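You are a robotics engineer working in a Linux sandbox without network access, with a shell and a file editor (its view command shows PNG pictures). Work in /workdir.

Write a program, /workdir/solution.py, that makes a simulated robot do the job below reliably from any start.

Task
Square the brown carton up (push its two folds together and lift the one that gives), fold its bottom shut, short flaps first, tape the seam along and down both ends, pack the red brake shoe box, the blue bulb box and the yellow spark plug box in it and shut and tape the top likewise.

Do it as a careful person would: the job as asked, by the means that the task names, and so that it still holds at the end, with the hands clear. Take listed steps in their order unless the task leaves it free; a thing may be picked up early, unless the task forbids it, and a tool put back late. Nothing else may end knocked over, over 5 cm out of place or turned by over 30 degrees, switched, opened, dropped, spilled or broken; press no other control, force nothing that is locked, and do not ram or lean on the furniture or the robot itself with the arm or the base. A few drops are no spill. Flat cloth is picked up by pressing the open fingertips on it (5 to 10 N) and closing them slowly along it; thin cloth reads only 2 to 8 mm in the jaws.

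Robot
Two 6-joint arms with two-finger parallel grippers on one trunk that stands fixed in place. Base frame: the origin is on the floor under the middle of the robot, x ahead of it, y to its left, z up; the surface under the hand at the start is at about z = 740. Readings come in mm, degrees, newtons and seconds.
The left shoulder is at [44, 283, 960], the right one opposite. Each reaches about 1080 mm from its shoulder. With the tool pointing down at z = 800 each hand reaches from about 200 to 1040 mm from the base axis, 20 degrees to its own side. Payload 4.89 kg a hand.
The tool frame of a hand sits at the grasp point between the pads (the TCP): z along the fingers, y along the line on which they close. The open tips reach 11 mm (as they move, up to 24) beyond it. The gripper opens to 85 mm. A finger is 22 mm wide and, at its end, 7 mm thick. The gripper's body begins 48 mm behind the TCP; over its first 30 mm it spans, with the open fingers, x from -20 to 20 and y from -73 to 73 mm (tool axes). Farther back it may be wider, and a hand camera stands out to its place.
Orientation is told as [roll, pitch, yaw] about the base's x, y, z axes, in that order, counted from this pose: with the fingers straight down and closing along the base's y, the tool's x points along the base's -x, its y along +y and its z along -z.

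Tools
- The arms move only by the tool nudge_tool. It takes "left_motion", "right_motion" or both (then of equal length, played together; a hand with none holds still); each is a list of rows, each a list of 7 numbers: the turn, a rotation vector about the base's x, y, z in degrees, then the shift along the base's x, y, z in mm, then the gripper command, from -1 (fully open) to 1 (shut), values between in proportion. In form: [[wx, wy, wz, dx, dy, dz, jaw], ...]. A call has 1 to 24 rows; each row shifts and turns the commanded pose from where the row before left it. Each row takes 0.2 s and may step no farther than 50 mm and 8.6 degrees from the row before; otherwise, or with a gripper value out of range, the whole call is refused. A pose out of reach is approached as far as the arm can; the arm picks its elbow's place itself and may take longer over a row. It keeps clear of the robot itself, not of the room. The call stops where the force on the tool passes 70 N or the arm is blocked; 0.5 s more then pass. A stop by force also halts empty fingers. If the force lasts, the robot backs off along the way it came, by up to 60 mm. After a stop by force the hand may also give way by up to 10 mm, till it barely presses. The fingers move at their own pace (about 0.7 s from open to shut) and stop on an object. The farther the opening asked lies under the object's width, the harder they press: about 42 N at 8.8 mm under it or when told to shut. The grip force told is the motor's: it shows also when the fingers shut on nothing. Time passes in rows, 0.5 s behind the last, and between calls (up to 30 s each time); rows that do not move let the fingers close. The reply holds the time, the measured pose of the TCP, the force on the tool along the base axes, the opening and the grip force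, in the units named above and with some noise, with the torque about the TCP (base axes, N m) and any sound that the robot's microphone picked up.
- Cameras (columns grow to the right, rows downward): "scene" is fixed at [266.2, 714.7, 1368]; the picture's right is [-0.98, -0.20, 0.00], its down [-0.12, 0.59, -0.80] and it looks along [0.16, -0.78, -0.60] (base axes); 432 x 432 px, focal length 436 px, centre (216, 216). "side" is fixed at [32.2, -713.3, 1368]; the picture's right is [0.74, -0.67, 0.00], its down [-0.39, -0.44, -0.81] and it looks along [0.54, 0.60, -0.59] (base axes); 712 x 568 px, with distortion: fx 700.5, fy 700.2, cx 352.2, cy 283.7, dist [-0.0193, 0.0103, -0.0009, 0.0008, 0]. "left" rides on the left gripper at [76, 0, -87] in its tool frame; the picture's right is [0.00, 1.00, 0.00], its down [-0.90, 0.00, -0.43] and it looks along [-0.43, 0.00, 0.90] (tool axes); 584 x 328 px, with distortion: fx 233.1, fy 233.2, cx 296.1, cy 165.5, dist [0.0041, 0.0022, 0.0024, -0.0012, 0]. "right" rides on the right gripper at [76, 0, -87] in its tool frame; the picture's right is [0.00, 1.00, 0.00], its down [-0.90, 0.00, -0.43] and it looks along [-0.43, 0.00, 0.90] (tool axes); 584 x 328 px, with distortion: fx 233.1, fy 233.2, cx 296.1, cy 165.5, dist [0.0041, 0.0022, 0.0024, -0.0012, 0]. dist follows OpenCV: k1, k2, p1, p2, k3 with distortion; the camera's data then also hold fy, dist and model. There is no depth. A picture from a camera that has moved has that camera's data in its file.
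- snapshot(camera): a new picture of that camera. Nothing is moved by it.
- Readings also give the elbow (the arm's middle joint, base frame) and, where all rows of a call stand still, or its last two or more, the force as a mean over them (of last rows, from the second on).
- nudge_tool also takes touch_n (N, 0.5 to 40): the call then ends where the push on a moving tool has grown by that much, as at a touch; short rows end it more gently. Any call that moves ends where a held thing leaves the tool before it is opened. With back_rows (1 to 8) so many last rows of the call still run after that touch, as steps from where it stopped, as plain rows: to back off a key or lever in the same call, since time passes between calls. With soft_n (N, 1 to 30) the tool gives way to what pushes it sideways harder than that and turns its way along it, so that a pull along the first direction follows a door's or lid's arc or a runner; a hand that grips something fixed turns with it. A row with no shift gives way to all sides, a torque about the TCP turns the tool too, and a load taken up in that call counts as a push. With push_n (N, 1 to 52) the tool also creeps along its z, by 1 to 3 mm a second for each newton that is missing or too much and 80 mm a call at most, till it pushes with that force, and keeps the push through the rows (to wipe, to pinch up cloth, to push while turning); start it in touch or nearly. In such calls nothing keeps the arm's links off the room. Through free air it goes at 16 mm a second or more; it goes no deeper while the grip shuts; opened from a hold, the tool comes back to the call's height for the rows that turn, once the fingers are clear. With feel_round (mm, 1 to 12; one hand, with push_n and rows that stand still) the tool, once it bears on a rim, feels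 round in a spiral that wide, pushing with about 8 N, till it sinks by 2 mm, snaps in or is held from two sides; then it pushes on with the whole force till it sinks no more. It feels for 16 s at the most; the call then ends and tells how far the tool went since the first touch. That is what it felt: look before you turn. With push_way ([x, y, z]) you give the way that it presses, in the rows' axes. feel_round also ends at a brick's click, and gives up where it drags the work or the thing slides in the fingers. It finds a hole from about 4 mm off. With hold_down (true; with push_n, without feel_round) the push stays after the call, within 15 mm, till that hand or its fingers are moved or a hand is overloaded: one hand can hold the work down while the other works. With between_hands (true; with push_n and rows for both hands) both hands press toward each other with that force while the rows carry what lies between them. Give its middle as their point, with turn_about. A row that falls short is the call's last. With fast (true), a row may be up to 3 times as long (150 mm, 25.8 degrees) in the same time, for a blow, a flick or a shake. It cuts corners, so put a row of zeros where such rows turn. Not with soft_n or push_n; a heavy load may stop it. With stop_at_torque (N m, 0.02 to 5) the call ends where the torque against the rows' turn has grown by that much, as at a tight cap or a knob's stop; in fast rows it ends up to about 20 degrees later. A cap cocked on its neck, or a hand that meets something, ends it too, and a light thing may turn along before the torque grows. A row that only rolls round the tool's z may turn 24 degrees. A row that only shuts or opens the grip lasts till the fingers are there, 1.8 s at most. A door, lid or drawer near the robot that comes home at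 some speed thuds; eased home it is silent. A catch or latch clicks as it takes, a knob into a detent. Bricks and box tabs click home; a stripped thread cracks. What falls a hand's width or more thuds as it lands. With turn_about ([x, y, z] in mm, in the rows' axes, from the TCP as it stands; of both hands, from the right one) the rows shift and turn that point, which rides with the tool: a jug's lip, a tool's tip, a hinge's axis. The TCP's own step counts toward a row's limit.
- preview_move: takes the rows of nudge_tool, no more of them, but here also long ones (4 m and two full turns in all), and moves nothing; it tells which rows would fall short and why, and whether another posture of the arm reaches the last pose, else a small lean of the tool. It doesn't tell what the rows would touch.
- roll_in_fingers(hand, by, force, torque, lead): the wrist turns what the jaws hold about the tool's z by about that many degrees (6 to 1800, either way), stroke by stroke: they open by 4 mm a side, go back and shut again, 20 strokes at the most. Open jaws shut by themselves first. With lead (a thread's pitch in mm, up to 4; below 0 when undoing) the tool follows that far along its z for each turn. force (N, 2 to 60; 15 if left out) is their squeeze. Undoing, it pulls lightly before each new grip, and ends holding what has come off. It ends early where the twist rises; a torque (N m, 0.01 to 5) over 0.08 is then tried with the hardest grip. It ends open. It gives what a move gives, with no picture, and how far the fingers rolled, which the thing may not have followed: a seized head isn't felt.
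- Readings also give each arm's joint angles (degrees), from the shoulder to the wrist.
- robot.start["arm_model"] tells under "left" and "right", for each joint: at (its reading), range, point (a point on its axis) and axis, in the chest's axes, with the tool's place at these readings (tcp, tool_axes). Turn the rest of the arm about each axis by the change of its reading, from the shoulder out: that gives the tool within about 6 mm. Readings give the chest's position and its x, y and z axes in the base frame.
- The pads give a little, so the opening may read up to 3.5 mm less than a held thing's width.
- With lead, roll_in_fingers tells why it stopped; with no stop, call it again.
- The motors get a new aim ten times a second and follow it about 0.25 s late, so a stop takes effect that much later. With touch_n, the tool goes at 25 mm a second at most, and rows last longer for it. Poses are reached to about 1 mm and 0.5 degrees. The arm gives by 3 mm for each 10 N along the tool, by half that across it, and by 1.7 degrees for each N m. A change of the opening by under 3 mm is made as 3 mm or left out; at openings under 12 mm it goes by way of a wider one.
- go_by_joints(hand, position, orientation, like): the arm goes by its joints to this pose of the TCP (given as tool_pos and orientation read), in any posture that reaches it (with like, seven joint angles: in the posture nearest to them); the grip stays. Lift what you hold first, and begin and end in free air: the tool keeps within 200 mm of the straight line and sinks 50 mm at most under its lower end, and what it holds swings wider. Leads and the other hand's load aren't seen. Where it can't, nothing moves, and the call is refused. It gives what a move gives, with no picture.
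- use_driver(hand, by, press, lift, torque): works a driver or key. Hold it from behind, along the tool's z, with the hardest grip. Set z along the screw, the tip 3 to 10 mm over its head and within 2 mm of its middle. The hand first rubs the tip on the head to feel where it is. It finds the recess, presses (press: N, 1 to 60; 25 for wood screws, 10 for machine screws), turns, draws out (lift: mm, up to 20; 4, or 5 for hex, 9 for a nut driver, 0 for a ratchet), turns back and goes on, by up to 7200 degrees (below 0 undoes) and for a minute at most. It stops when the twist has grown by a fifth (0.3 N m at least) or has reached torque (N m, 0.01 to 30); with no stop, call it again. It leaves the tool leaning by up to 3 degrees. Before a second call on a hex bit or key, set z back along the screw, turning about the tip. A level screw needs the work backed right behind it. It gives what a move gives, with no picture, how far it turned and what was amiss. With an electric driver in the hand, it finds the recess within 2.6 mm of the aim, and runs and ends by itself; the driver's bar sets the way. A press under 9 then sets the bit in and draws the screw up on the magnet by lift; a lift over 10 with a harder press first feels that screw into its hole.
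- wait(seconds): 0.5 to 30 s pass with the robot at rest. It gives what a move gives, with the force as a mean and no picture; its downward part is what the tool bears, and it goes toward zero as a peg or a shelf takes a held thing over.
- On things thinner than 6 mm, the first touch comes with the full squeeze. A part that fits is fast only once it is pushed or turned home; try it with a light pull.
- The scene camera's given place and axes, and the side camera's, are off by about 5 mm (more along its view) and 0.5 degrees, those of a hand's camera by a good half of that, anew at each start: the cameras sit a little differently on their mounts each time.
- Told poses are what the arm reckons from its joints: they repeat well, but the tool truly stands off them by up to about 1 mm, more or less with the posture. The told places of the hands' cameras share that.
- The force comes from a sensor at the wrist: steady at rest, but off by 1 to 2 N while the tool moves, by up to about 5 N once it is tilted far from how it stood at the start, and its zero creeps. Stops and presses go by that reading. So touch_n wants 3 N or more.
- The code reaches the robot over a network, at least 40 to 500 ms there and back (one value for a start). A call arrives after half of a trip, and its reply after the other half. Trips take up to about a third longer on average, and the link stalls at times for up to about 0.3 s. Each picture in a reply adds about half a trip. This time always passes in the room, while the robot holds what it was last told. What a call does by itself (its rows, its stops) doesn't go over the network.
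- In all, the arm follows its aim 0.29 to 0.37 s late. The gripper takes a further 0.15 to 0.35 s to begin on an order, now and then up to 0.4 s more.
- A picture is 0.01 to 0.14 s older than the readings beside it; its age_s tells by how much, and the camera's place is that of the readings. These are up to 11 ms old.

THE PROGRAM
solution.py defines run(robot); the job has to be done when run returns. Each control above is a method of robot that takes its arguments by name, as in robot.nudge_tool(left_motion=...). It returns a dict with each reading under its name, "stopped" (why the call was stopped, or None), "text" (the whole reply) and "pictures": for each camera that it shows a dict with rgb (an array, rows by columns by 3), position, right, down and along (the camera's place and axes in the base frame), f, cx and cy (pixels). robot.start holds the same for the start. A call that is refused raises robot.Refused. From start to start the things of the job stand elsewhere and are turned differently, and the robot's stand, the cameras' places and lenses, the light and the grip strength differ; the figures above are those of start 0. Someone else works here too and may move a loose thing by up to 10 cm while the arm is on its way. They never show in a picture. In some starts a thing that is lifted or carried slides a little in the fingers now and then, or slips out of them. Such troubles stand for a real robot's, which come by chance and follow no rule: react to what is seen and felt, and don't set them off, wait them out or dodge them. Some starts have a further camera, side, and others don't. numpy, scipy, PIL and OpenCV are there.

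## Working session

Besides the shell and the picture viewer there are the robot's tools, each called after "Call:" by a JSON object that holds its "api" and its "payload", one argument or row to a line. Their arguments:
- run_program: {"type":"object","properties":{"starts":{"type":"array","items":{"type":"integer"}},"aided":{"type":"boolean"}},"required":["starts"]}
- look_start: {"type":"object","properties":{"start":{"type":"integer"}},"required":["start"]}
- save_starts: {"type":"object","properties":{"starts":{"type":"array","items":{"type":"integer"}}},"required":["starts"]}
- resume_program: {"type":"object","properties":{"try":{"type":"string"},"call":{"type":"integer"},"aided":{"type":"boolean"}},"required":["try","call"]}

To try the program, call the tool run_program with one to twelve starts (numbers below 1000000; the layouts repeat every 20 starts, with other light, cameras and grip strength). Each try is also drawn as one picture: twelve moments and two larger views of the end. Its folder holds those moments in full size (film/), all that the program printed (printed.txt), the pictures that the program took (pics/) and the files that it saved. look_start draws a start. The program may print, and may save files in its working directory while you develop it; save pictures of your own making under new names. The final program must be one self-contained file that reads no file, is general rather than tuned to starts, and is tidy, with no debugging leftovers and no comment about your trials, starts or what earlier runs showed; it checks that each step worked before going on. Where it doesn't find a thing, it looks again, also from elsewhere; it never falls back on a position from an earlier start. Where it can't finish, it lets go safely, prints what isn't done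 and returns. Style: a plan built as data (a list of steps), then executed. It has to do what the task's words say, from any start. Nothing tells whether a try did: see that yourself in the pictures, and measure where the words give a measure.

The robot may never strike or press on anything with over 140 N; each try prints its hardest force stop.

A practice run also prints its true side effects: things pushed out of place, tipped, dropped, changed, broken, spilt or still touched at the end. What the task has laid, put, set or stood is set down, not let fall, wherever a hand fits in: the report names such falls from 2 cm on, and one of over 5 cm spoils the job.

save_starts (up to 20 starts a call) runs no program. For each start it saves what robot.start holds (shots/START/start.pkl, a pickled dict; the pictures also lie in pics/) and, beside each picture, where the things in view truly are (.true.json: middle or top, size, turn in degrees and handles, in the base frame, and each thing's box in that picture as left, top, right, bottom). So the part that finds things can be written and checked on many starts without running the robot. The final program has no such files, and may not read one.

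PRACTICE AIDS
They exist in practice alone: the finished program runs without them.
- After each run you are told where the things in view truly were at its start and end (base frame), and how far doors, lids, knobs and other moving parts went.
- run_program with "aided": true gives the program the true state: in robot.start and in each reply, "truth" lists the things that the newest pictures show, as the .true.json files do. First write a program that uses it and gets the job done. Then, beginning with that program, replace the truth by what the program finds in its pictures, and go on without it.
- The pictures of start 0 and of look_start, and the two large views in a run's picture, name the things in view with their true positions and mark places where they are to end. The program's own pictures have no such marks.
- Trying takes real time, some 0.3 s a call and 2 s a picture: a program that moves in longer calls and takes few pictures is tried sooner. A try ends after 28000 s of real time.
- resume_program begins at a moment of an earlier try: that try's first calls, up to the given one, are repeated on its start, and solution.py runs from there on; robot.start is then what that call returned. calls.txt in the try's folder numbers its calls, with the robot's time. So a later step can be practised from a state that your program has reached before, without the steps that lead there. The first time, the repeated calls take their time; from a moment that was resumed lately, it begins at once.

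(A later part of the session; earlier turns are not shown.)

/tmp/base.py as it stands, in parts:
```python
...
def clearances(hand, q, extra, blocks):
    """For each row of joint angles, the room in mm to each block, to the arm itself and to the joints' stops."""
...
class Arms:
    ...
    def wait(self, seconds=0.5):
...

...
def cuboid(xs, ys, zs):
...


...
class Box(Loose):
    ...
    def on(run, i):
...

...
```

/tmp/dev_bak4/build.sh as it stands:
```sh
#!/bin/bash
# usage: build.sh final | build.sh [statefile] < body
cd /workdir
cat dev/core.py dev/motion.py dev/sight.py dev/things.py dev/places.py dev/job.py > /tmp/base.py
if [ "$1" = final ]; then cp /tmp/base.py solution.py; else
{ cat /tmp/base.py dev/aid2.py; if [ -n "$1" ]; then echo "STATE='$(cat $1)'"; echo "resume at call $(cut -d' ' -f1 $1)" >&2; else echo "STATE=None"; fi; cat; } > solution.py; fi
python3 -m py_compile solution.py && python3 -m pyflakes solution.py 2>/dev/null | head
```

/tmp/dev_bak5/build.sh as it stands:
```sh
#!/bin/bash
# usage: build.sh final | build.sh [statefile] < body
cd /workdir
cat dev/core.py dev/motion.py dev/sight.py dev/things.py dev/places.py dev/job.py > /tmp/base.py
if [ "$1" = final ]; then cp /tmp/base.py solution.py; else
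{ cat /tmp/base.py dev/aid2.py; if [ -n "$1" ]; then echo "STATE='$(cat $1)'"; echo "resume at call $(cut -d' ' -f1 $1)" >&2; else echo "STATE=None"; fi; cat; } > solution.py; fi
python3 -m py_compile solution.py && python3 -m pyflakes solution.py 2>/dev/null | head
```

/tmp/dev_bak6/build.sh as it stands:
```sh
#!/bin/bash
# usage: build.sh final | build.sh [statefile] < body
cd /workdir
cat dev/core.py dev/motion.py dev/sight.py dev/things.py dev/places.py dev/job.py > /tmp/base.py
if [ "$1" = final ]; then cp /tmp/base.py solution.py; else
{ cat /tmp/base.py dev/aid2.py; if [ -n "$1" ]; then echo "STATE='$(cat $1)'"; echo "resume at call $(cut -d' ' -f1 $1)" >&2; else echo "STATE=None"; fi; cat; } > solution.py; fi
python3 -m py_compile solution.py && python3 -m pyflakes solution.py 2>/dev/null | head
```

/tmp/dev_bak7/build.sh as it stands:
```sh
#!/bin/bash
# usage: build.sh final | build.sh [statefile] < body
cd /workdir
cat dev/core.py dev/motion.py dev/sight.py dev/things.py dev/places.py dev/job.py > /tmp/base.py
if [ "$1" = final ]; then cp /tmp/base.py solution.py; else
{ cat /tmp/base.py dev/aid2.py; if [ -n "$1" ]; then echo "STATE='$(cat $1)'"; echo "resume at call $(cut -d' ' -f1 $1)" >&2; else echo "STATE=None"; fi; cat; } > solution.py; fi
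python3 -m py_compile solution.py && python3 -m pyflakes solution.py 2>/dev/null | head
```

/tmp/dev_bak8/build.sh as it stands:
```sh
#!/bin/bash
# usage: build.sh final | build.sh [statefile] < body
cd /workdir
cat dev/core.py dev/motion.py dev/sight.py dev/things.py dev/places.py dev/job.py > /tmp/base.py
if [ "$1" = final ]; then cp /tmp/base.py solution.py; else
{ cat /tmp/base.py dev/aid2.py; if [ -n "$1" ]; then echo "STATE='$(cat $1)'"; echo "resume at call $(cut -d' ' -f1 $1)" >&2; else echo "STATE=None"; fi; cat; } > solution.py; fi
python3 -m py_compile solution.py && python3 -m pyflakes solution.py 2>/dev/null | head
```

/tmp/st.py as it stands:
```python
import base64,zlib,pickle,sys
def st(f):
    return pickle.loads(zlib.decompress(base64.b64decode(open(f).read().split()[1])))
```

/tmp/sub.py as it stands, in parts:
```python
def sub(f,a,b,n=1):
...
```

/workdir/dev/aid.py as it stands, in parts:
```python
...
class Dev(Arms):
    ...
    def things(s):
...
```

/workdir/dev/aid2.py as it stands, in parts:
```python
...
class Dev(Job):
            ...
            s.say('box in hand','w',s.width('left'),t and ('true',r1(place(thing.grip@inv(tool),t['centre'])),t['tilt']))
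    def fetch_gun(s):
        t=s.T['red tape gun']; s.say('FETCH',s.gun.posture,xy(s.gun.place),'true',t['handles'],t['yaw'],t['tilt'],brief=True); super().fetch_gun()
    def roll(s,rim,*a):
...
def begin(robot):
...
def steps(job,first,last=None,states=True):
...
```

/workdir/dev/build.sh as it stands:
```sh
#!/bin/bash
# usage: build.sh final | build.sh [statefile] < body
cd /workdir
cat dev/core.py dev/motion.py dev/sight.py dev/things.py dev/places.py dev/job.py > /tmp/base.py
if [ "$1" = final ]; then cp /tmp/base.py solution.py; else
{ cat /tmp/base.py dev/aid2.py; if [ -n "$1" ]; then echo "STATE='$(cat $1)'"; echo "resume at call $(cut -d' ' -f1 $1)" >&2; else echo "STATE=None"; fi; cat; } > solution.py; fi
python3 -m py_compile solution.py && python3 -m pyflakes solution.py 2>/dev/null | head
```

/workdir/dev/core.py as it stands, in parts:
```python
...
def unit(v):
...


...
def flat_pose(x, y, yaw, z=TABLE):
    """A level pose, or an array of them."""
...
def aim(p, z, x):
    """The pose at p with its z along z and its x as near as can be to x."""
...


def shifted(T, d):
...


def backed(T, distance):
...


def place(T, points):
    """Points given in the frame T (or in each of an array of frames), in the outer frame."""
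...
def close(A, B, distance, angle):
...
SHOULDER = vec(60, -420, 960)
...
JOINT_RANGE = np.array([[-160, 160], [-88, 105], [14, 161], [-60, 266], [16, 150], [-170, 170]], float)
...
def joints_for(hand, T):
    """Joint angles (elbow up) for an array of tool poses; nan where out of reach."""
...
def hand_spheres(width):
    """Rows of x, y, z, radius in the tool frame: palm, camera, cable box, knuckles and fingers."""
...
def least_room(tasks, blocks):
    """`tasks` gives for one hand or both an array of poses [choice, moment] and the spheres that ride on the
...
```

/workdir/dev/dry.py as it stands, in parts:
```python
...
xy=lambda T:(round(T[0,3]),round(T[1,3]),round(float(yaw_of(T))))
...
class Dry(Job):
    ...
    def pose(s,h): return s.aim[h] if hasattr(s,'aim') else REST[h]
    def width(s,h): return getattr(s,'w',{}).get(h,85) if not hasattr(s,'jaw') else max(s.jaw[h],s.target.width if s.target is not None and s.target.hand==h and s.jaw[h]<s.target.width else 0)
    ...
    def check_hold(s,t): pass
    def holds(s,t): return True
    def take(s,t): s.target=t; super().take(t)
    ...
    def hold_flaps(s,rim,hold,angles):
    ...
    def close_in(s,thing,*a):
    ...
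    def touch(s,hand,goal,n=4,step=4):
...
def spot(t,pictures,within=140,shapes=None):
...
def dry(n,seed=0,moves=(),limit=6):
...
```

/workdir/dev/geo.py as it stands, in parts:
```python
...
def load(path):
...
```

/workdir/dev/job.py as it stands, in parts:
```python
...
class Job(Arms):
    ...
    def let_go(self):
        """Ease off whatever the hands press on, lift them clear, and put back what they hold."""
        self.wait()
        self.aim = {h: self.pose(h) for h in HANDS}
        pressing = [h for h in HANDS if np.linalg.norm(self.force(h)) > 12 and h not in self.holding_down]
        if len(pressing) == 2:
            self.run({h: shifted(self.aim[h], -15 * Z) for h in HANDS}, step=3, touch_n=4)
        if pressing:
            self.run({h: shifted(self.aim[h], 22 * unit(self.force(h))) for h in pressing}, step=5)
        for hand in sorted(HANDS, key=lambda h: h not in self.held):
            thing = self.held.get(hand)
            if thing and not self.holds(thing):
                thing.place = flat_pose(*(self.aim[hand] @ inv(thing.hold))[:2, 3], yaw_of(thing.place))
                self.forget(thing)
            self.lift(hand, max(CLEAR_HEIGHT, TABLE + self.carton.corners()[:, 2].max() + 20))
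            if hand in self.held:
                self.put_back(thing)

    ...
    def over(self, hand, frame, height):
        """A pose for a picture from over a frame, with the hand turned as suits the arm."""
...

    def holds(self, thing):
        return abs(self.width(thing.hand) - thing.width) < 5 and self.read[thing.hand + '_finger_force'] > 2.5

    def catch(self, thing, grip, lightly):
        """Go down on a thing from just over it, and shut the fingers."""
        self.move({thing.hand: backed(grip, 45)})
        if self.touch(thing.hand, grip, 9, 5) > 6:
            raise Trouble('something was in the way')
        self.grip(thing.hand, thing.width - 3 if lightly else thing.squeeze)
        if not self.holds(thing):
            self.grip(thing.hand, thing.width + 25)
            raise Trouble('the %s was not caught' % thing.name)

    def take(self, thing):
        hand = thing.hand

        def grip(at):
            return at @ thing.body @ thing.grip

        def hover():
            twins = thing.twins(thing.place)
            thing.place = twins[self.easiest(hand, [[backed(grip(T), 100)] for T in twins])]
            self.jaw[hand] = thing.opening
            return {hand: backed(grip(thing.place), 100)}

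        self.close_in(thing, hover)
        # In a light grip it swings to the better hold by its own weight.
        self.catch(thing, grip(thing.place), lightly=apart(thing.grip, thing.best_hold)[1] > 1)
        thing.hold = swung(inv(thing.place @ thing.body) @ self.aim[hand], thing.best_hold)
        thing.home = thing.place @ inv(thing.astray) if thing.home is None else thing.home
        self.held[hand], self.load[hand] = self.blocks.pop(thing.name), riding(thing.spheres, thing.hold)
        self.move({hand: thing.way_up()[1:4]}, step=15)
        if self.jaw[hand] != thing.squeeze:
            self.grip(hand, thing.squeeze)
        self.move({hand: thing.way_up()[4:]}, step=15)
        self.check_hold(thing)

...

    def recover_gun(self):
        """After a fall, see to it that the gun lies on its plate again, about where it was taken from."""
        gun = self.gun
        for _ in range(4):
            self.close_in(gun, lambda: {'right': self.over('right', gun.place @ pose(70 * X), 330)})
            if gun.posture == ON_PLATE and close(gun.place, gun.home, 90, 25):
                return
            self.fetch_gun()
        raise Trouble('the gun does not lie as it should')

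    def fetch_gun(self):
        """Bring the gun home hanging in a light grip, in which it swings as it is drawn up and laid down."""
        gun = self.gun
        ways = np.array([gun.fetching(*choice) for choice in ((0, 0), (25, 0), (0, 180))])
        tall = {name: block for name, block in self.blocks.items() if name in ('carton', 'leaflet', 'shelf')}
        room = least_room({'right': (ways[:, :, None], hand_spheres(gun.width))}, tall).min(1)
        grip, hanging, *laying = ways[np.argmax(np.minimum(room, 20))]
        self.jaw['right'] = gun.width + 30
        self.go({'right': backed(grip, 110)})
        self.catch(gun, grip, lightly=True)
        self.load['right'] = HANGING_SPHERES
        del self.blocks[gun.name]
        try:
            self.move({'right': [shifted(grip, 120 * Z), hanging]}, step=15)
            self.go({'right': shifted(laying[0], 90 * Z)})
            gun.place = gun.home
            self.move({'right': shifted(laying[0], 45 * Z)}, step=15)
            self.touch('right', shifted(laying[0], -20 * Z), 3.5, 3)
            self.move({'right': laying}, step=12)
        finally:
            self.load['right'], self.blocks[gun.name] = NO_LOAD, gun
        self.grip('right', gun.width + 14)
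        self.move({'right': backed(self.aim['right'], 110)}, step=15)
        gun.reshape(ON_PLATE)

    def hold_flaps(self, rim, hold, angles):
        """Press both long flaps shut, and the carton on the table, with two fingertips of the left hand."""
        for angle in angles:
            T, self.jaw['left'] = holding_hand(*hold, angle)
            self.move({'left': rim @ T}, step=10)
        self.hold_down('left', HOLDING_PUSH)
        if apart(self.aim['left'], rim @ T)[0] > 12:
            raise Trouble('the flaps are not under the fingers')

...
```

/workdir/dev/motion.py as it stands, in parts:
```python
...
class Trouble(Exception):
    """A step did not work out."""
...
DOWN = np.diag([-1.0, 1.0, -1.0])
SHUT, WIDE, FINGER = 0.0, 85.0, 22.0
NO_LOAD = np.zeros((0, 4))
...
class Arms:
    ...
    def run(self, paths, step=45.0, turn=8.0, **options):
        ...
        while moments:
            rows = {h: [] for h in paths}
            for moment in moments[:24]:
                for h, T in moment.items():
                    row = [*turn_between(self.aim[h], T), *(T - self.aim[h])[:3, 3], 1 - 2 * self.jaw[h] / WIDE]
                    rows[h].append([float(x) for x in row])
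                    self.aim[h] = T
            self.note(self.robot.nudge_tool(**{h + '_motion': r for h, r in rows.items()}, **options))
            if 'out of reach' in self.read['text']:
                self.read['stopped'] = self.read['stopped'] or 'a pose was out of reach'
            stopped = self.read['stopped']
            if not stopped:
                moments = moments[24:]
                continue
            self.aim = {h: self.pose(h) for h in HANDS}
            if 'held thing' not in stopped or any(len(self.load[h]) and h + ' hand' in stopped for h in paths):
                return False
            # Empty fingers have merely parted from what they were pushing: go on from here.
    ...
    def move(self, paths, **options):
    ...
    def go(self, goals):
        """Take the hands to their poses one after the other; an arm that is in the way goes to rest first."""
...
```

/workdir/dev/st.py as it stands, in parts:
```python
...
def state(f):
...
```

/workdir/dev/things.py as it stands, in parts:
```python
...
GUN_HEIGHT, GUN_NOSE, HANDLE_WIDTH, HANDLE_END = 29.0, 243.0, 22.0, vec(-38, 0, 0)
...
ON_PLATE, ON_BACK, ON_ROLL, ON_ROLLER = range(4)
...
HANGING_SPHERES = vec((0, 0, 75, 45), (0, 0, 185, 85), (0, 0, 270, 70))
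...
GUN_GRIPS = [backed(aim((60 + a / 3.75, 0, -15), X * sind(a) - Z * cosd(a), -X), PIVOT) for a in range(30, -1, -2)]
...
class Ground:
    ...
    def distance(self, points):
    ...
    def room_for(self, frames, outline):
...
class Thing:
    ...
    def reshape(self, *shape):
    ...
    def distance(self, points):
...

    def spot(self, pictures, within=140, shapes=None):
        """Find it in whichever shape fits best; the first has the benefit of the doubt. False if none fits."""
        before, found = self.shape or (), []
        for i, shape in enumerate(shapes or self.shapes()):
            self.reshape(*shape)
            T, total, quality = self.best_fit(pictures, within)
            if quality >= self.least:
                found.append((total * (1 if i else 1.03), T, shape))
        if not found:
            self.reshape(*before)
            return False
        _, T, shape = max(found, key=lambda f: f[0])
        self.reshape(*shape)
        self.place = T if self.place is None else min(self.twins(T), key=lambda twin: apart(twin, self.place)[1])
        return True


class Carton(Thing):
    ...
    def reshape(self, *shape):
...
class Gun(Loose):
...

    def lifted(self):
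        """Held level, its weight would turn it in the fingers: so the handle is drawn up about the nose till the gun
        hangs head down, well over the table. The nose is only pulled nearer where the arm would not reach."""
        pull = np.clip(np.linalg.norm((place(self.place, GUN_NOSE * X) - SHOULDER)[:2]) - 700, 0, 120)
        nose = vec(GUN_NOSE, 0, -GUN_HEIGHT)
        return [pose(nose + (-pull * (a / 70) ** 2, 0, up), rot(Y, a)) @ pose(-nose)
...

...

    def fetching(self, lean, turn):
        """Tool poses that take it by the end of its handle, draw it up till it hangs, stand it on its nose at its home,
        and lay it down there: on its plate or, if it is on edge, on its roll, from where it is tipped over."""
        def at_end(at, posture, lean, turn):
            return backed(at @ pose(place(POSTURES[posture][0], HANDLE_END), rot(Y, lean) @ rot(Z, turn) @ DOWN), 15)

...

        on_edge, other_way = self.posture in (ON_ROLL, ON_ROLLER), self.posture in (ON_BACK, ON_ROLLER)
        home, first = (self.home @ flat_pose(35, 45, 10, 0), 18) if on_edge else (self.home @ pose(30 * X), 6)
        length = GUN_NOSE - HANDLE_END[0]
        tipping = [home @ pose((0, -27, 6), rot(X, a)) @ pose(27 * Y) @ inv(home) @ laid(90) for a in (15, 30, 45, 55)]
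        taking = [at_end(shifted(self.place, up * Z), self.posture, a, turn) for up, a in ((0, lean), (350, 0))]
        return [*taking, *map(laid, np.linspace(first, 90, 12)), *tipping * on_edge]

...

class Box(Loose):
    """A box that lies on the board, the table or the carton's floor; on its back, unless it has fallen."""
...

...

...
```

View /tmp/m.png

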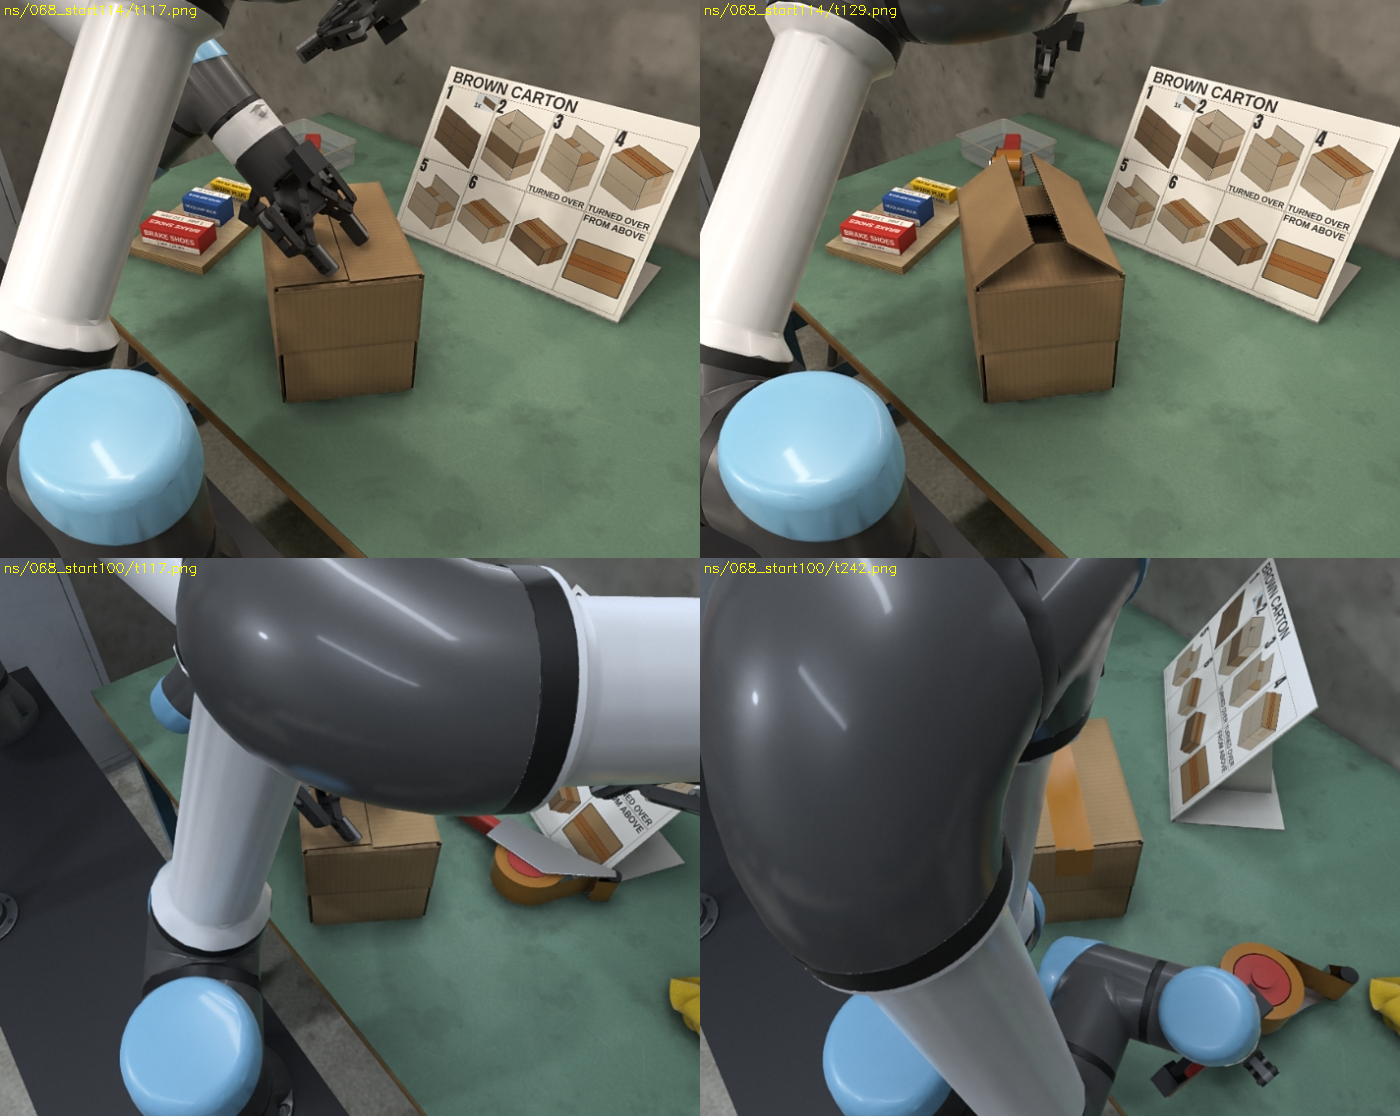

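```bash
cd /workdir; export OMP_NUM_THREADS=1; python3 - <<'E'
exec(open('/tmp/sub.py').read())
J,T,C,M,PL='dev/job.py','dev/things.py','dev/core.py','dev/motion.py','dev/places.py'
sub(M,"""            if 'out of reach' in self.read['text']:
""","""            if 'out of reach' in self.read['text'] and not all(close(self.pose(h), self.aim[h], 6, 3) for h in paths):
""")
s=open(T).read()
a=s.index("    def spot(self, pictures, within=140, shapes=None):\n        if not super().spot(pictures, within, shapes):"); b=s.index("class Box(Loose)")
open(T,'w').write(s[:a].rstrip()+'\n\n\n'+s[b:])
sub(T,'''    def lifted(self):
        """Held level,''','''    @property
    def grip(self):
        elbow = joints_for('right', self.place @ self.body @ np.array(GUN_GRIPS))[:, 2]
        return GUN_GRIPS[np.argmin(np.maximum(np.nan_to_num(elbow, nan=180), JOINT_RANGE[2, 1] - 5))]

    def lifted(self):
        """Held level,''')
sub(T,'''    def fetching(self, lean, turn):
        """Tool poses that take it by the end of its handle, draw it up till it hangs, stand it on its nose at its home,
        and lay it down there: on its plate or, if it is on edge, on its roll, from where it is tipped over."""
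''','''    def fetching(self, hand, goal, lean, turn):
        """Tool poses that take it by the end of its handle, draw it up till it hangs, stand it on its nose at a goal,
        and lay it down there: on its plate or, if it is on edge, on its roll, from where it is tipped over."""
''')
sub(T,"home, first = (self.home @ flat_pose(35, 45, 10, 0), 18) if on_edge else (self.home @ pose(30 * X), 6)",
"home, first = (goal @ flat_pose(35, 45, 10, 0), 18) if on_edge else (goal @ pose(30 * X), 6)")
sub(T,'''        taking = [at_end(shifted(self.place, up * Z), self.posture, a, turn) for up, a in ((0, lean), (350, 0))]
''','''        out = (place(self.place, HANDLE_END) - SHOULDER * (1, 1 if hand == 'right' else -1, 1)) * (1, 1, 0)
        pull = unit(out) * max(np.linalg.norm(out) - 740, 0)
        taking = [at_end(shifted(self.place, up * Z - share * pull), self.posture, a, turn)
                  for up, share, a in ((0, 0, lean), (120, 0.3, lean), (350, 1, 0))]
''')
open(PL,'a').write('''

def fetching_plan(gun, ground, blocks):
    """The hand that fetches the fallen gun, the place that it takes it to, and its way. From beyond the right hand's
    reach, the left hand first brings it to a free spot that both can get at."""
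    def plan(hand, goal):
        ways = np.array([gun.fetching(hand, goal, *choice) for choice in ((0, 0), (25, 0), (0, 180))])
        room = np.minimum(least_room({hand: (ways[:, :, None], hand_spheres(gun.width))}, blocks).min(1), 20)
        return room.max(), hand, goal, ways[np.argmax(room)]

    def relay(spot, free):
        room, *rest = plan('left', spot)
        ends = spot @ np.array([pose(HANDLE_END + up * Z, DOWN) for up in (45, 380)])
        return min(room, free, least_room({'right': (ends[:, None], hand_spheres(WIDE))}, blocks).min()), *rest

    plans = [plan('right', gun.home)]
    if plans[0][0] < 0:
        spots = flat_pose(*cuboid(np.arange(250, 751, 25), np.arange(-300, 151, 25), range(-90, 121, 30)).T)
        outline = cuboid(np.linspace(-30, 290, 9), (-40, 25, 90), (0,))
        free = np.minimum(ground.room_for(spots, outline), blocks['carton'].distance(place(spots, outline)).min(-1))
        plans += [relay(spots[i], free[i]) for i in np.argsort(-free)[:60]]
    return max(plans, key=lambda p: p[0])[1:]
''')
s=open(J).read()
a=s.index("    def recover_gun(self):"); b=s.index("    def hold_flaps(self")
open(J,'w').write(s[:a]+'''    def recover_gun(self):
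        """After a fall, see to it that the gun lies on its plate again, about where it was taken from."""
        gun = self.gun

        def hover():
            hand = 'left' if gun.place[1, 3] > 0 else 'right'
            return {hand: self.over(hand, gun.place @ pose(70 * X), 330)}

        for _ in range(5):
            self.close_in(gun, hover)
            if gun.posture == ON_PLATE and close(gun.place, gun.home, 90, 25):
                return
            tall = {name: block for name, block in self.blocks.items() if name in ('carton', 'leaflet', 'shelf')}
            self.fetch_gun(*fetching_plan(gun, self.blocks['ground'], tall))
        raise Trouble('the gun does not lie as it should')

    def fetch_gun(self, hand, goal, way):
        """Bring the gun to a goal hanging in a light grip, in which it swings as it is drawn up and laid down."""
        gun, (grip, rising, hanging, *laying) = self.gun, way
        self.jaw[hand] = gun.width + 30
        self.go({hand: backed(grip, 110)})
        self.catch(hand, gun, grip, lightly=True)
        self.load[hand] = HANGING_SPHERES
        del self.blocks[gun.name]
        try:
            self.move({hand: [rising, hanging]}, step=15)
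            self.go({hand: shifted(laying[0], 90 * Z)})
            gun.place = goal
            self.move({hand: shifted(laying[0], 45 * Z)}, step=15)
            self.touch(hand, shifted(laying[0], -20 * Z), 3.5, 3)
            self.move({hand: laying}, step=12)
        finally:
            self.load[hand], self.blocks[gun.name] = NO_LOAD, gun
        self.grip(hand, gun.width + 14)
        self.move({hand: backed(self.aim[hand], 110)}, step=15)
        gun.reshape(ON_PLATE)

'''+s[b:])
sub(J,'''    def holds(self, thing):
        return abs(self.width(thing.hand) - thing.width) < 5 and self.read[thing.hand + '_finger_force'] > 2.5

    def catch(self, thing, grip, lightly):
        """Go down on a thing from just over it, and shut the fingers."""
        self.move({thing.hand: backed(grip, 45)})
        if self.touch(thing.hand, grip, 9, 5) > 6:
            raise Trouble('something was in the way')
        self.grip(thing.hand, thing.width - 3 if lightly else thing.squeeze)
        if not self.holds(thing):
            self.grip(thing.hand, thing.width + 25)
''','''    def holds(self, hand, thing):
        return abs(self.width(hand) - thing.width) < 5 and self.read[hand + '_finger_force'] > 2.5

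    def catch(self, hand, thing, grip, lightly):
        """Go down on a thing from just over it, and shut the fingers."""
        self.move({hand: backed(grip, 45)})
        if self.touch(hand, grip, 9, 5) > 6:
            raise Trouble('something was in the way')
        self.grip(hand, thing.width - 3 if lightly else thing.squeeze)
        if not self.holds(hand, thing):
            self.grip(hand, thing.width + 25)
''')
sub(J,"if thing and not self.holds(thing):","if thing and not self.holds(hand, thing):")
sub(J,"if not self.holds(thing):","if not self.holds(thing.hand, thing):",0)
sub(J,"self.catch(thing, grip(thing.place)","self.catch(hand, thing, grip(thing.place)")
sub('dev/aid2.py',"def fetch_gun(s):","def fetch_gun(s,*a):")
sub('dev/aid2.py',"t['tilt'],brief=True); super().fetch_gun()","t['tilt'],a[0],xy(a[1]),brief=True); super().fetch_gun(*a)")
sub('dev/dry.py',"def holds(s,t)","def holds(s,h,t)")
E
dev/build.sh final; cat > /tmp/a.py <<'E'
import time
exec(open('dev/st.py').read())
rng=np.random.default_rng(0)
for run in ('068_start114','068_start100','068_start104','068_start111','068_start116'):
    s=state('runs/%s/state5.txt'%run); g=s.gun; g.home=g.place
    tall={n:b for n,b in s.blocks.items() if n in('carton','leaflet','shelf')}
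    for at,post in (((786,200,-133),2),((700,150,-90),0),((850,0,40),1),((620,-267,-84),1),((900,-600,180),0),((300,100,0),3)):
        g.place=flat_pose(*at); g.reshape(post); t=time.time()
        h,goal,way=fetching_plan(g,s.blocks['ground'],tall)
        room=least_room({h:(way[None,:,None],hand_spheres(g.width))},tall).min()
        outline = cuboid(np.linspace(-30, 290, 9), (-40, 25, 90), (0,))
        print(run[-3:],at,post,h,xy(goal),round(room),s.blocks['ground'].room_for(goal[None],outline).round(),'%.1fs'%(time.time()-t))
E
python3 /tmp/a.py
```

```text
114 (786, 200, -133) 2 right (348, -624, 9) -4 [-55.] 1.0s
114 (700, 150, -90) 0 right (348, -624, 9) 36 [-55.] 0.0s
114 (850, 0, 40) 1 left (700, 25, 0) 0 [32.] 0.9s
114 (620, -267, -84) 1 right (348, -624, 9) -14 [-55.] 0.9s
114 (900, -600, 180) 0 right (348, -624, 9) -60 [-55.] 0.9s
114 (300, 100, 0) 3 right (348, -624, 9) 50 [-55.] 0.0s
100 (786, 200, -133) 2 right (343, -575, -2) -2 [-55.] 1.0s
100 (700, 150, -90) 0 right (343, -575, -2) 36 [-55.] 0.0s
100 (850, 0, 40) 1 left (700, 0, 0) 3 [45.] 0.9s
100 (620, -267, -84) 1 right (343, -575, -2) 11 [-55.] 0.0s
100 (900, -600, 180) 0 right (343, -575, -2) -60 [-55.] 0.9s
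100 (300, 100, 0) 3 right (343, -575, -2) 41 [-55.] 0.0s
104 (786, 200, -133) 2 right (334, -654, -7) 16 [-55.] 0.0s
104 (700, 150, -90) 0 right (334, -654, -7) 36 [-55.] 0.0s
104 (850, 0, 40) 1 left (600, 0, 0) -47 [35.] 0.9s
104 (620, -267, -84) 1 right (334, -654, -7) -7 [-55.] 0.9s
104 (900, -600, 180) 0 right (334, -654, -7) -60 [-55.] 0.9s
104 (300, 100, 0) 3 right (334, -654, -7) 47 [-55.] 0.0s
111 (786, 200, -133) 2 right (295, -559, -1) -6 [-55.] 1.0s
111 (700, 150, -90) 0 right (295, -559, -1) 12 [-55.] 0.0s
111 (850, 0, 40) 1 left (600, 100, 0) -52 [40.] 1.0s
111 (620, -267, -84) 1 right (295, -559, -1) 4 [-55.] 0.0s
111 (900, -600, 180) 0 right (295, -559, -1) -60 [-55.] 0.9s
111 (300, 100, 0) 3 left (600, 100, 0) 31 [40.] 0.9s
116 (786, 200, -133) 2 right (333, -508, -4) -8 [-56.] 1.0s
116 (700, 150, -90) 0 right (333, -508, -4) 28 [-56.] 0.0s
116 (850, 0, 40) 1 right (333, -508, -4) -30 [-56.] 0.9s
116 (620, -267, -84) 1 right (333, -508, -4) 20 [-56.] 0.0s
116 (900, -600, 180) 0 right (333, -508, -4) -60 [-56.] 1.0s
116 (300, 100, 0) 3 right (333, -508, -4) 23 [-56.] 0.0s
```

```bash
cd /workdir; export OMP_NUM_THREADS=1; cat > /tmp/a.py <<'E'
import time
exec(open('dev/st.py').read())
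for run in ('068_start114','068_start104'):
    s=state('runs/%s/state5.txt'%run); g=s.gun; g.home=g.place
    tall={n:b for n,b in s.blocks.items() if n in('carton','leaflet','shelf')}
    for at,post in (((786,200,-133),2),((850,0,40),1),((620,-267,-84),1),((900,-600,180),0)):
        g.place=flat_pose(*at); g.reshape(post)
        for h,goal in (('right',g.home),('left',flat_pose(700,25,0))):
          for ch in ((0,0),(25,0),(0,180)):
            way=np.array(g.fetching(h,goal,*ch)); cl=clearances(h,joints_for(h,way),hand_spheres(g.width),tall)
            print(run[-3:],at,post,h,ch,{k:(round(v.min()),int(v.argmin())) for k,v in cl.items() if v.min()<10 and (v.min()>-900 or k=='reach')})
E
python3 /tmp/a.py
```

```text
114 (786, 200, -133) 2 right (0, 0) {'reach': (-999, 0)}
114 (786, 200, -133) 2 right (25, 0) {'carton': (-4, 0)}
114 (786, 200, -133) 2 right (0, 180) {'reach': (-999, 0)}
114 (786, 200, -133) 2 left (0, 0) {'reach': (-999, 18)}
114 (786, 200, -133) 2 left (25, 0) {'reach': (-999, 18)}
114 (786, 200, -133) 2 left (0, 180) {'reach': (-999, 18)}
114 (850, 0, 40) 1 right (0, 0) {'shelf': (-15, 2), 'leaflet': (0, 0)}
114 (850, 0, 40) 1 right (25, 0) {'reach': (-999, 0)}
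114 (850, 0, 40) 1 right (0, 180) {'shelf': (-15, 2), 'leaflet': (0, 0)}
114 (850, 0, 40) 1 left (0, 0) {'shelf': (3, 2), 'leaflet': (0, 0)}
114 (850, 0, 40) 1 left (25, 0) {'reach': (-999, 0)}
114 (850, 0, 40) 1 left (0, 180) {'shelf': (3, 2), 'leaflet': (0, 0)}
114 (620, -267, -84) 1 right (0, 0) {'carton': (-14, 0)}
114 (620, -267, -84) 1 right (25, 0) {'carton': (-18, 0)}
114 (620, -267, -84) 1 right (0, 180) {'carton': (-14, 0)}
114 (620, -267, -84) 1 left (0, 0) {'carton': (-33, 1)}
114 (620, -267, -84) 1 left (25, 0) {'reach': (-999, 0)}
114 (620, -267, -84) 1 left (0, 180) {'carton': (-33, 1)}
114 (900, -600, 180) 0 right (0, 0) {'shelf': (-60, 2)}
114 (900, -600, 180) 0 right (25, 0) {'shelf': (-60, 2)}
114 (900, -600, 180) 0 right (0, 180) {'shelf': (-60, 2)}
114 (900, -600, 180) 0 left (0, 0) {'reach': (-999, 0)}
114 (900, -600, 180) 0 left (25, 0) {'reach': (-999, 0)}
114 (900, -600, 180) 0 left (0, 180) {'reach': (-999, 0)}
104 (786, 200, -133) 2 right (0, 0) {'reach': (-999, 0)}
104 (786, 200, -133) 2 right (25, 0) {}
104 (786, 200, -133) 2 right (0, 180) {'reach': (-999, 0)}
104 (786, 200, -133) 2 left (0, 0) {'reach': (-999, 18)}
104 (786, 200, -133) 2 left (25, 0) {'reach': (-999, 18)}
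104 (786, 200, -133) 2 left (0, 180) {'reach': (-999, 18)}
104 (850, 0, 40) 1 right (0, 0) {'shelf': (-49, 2)}
104 (850, 0, 40) 1 right (25, 0) {'reach': (-999, 0)}
104 (850, 0, 40) 1 right (0, 180) {'shelf': (-49, 2)}
104 (850, 0, 40) 1 left (0, 0) {'shelf': (-47, 2)}
104 (850, 0, 40) 1 left (25, 0) {'reach': (-999, 0)}
104 (850, 0, 40) 1 left (0, 180) {'shelf': (-47, 2)}
104 (620, -267, -84) 1 right (0, 0) {'carton': (-8, 0)}
104 (620, -267, -84) 1 right (25, 0) {'carton': (-7, 0)}
104 (620, -267, -84) 1 right (0, 180) {'carton': (-8, 0)}
104 (620, -267, -84) 1 left (0, 0) {'carton': (-25, 1)}
104 (620, -267, -84) 1 left (25, 0) {'reach': (-999, 0)}
104 (620, -267, -84) 1 left (0, 180) {'carton': (-25, 1)}
104 (900, -600, 180) 0 right (0, 0) {'shelf': (-60, 2), 'carton': (-12, 0)}
104 (900, -600, 180) 0 right (25, 0) {'shelf': (-60, 2), 'leaflet': (3, 0)}
104 (900, -600, 180) 0 right (0, 180) {'shelf': (-60, 2), 'carton': (-12, 0)}
104 (900, -600, 180) 0 left (0, 0) {'reach': (-999, 0)}
104 (900, -600, 180) 0 left (25, 0) {'reach': (-999, 0)}
104 (900, -600, 180) 0 left (0, 180) {'reach': (-999, 0)}
```

```bash
cd /workdir; export OMP_NUM_THREADS=1; python3 - <<'E'
exec(open('/tmp/sub.py').read())
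J,T,C,M,PL='dev/job.py','dev/things.py','dev/core.py','dev/motion.py','dev/places.py'
sub(T,'''    def fetching(self, hand, goal, lean, turn):
        """Tool poses that take it by the end of its handle, draw it up till it hangs, stand it on its nose at a goal,
        and lay it down there: on its plate or, if it is on edge, on its roll, from where it is tipped over."""
''','''    def fetching(self, hand, goal, lean, turn, reach):
        """Tool poses that take it by the end of its handle, draw it up till it hangs within `reach` of the shoulder,
        stand it on its nose at a goal, and lay it down there: on its plate or, if it is on edge, on its roll, from
        where it is tipped over."""
''')
sub(T,"max(np.linalg.norm(out) - 740, 0)","max(np.linalg.norm(out) - reach, 0)")
sub(PL,'''        ways = np.array([gun.fetching(hand, goal, *choice) for choice in ((0, 0), (25, 0), (0, 180))])
        room = np.minimum(least_room({hand: (ways[:, :, None], hand_spheres(gun.width))}, blocks).min(1), 20)
        return room.max(), hand, goal, ways[np.argmax(room)]
''','''        ways = np.array([gun.fetching(hand, goal, lean, turn, reach)
                         for reach in (760, 660, 560) for lean, turn in ((0, 0), (25, 0), (0, 180))])
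        room = np.minimum(least_room({hand: (ways[:, :, None], hand_spheres(gun.width))}, blocks).min(1),
                          least_room({hand: (ways[:, 2:3], HANGING_SPHERES)}, blocks) + 30).clip(max=20)
        return room.max(), hand, goal, ways[np.argmax(room)]
''')
sub(PL,'''        return min(room, free, least_room({'right': (ends[:, None], hand_spheres(WIDE))}, blocks).min()), *rest
''','''        return min(room, free, least_room({'right': (ends[:, None], hand_spheres(WIDE))}, blocks).min()) - 40, *rest
''')
sub(PL,"    if plans[0][0] < 0:","    if plans[0][0] < -20:")
E
dev/build.sh final; cat > /tmp/a.py <<'E'
import time
exec(open('dev/st.py').read())
rng=np.random.default_rng(0)
for run in ('068_start114','068_start100','068_start104','068_start111','068_start116'):
    s=state('runs/%s/state5.txt'%run); g=s.gun; g.home=g.place
    tall={n:b for n,b in s.blocks.items() if n in('carton','leaflet','shelf')}; o=[]
    for at,post in (((786,200,-133),2),((800,150,-45),0),((850,0,40),1),((620,-267,-84),1),((900,-600,180),0),((300,100,0),3),((700,350,-90),1)):
        g.place=flat_pose(*at); g.reshape(post); t=time.time()
        h,goal,way=fetching_plan(g,s.blocks['ground'],tall)
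        room=least_room({h:(way[None,:,None],hand_spheres(g.width))},tall).min()
        o.append('%s%s %d %.0fs'%(h[0],xy(goal) if h=='left' else '',room,time.time()-t))
    print(run[-3:],' | '.join(o))
E
python3 /tmp/a.py
```

```text
114 r -4 0s | l(700, 25, 0) 16 2s | r 0 0s | r -13 0s | r 22 0s | r 50 0s | l(700, 25, 0) 16 2s
100 r -2 0s | l(325, 150, 90) 74 2s | r 20 0s | r 10 0s | r 7 0s | r 41 0s | l(325, 150, 90) 63 2s
104 r 15 0s | l(650, 0, 0) 47 2s | r 6 0s | r -7 0s | r 3 0s | r 46 0s | l(650, 0, 0) 32 2s
111 r -6 0s | l(600, 100, 0) 61 2s | r -51 2s | r 4 0s | r 12 0s | r -6 0s | l(600, 100, 0) 27 2s
116 r -8 0s | l(700, 75, 0) 37 2s | r -29 2s | r 20 0s | r 22 0s | r 23 0s | l(700, 75, 0) 26 2s
```

```bash
cd /workdir; cat > dev/e_fall.txt <<'E'
TRIES=12
def run(robot):
    j=begin(robot); j.most=12; rng=np.random.default_rng(int(abs(robot.start['left_tool_pos'][0])*10)); left=[5]; on=[False]
    travel,move=Dev.travel,Dev.move
    def tr(s,h,g):
        on[0]=h=='right' and 'right' in s.held and left[0]>0 and s.gun.place is not None and g[1,3]>-330
        try: travel(s,h,g)
        finally: on[0]=False
    def mv(s,paths,**k):
        p=paths.get('right')
        if on[0] and isinstance(p,list) and len(p)>6 and (rng.random()<0.5 or p[-1] is p[-2]):
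            n=int(rng.integers(1,len(p)-4)); left[0]-=1; on[0]=False
            move(s,{'right':p[:n]}); s.jaw['right']=30; s.run({'right':p[n:n+5]}); s.grip('right',0); s.wait(1)
            raise Trouble('injected at %s'%s.aim['right'][:3,3].round())
        move(s,paths,**k)
    Dev.travel,Dev.move=tr,mv
    steps(j,0,6)
E
dev/build.sh < dev/e_fall.txt
```

```text
(no output)
```

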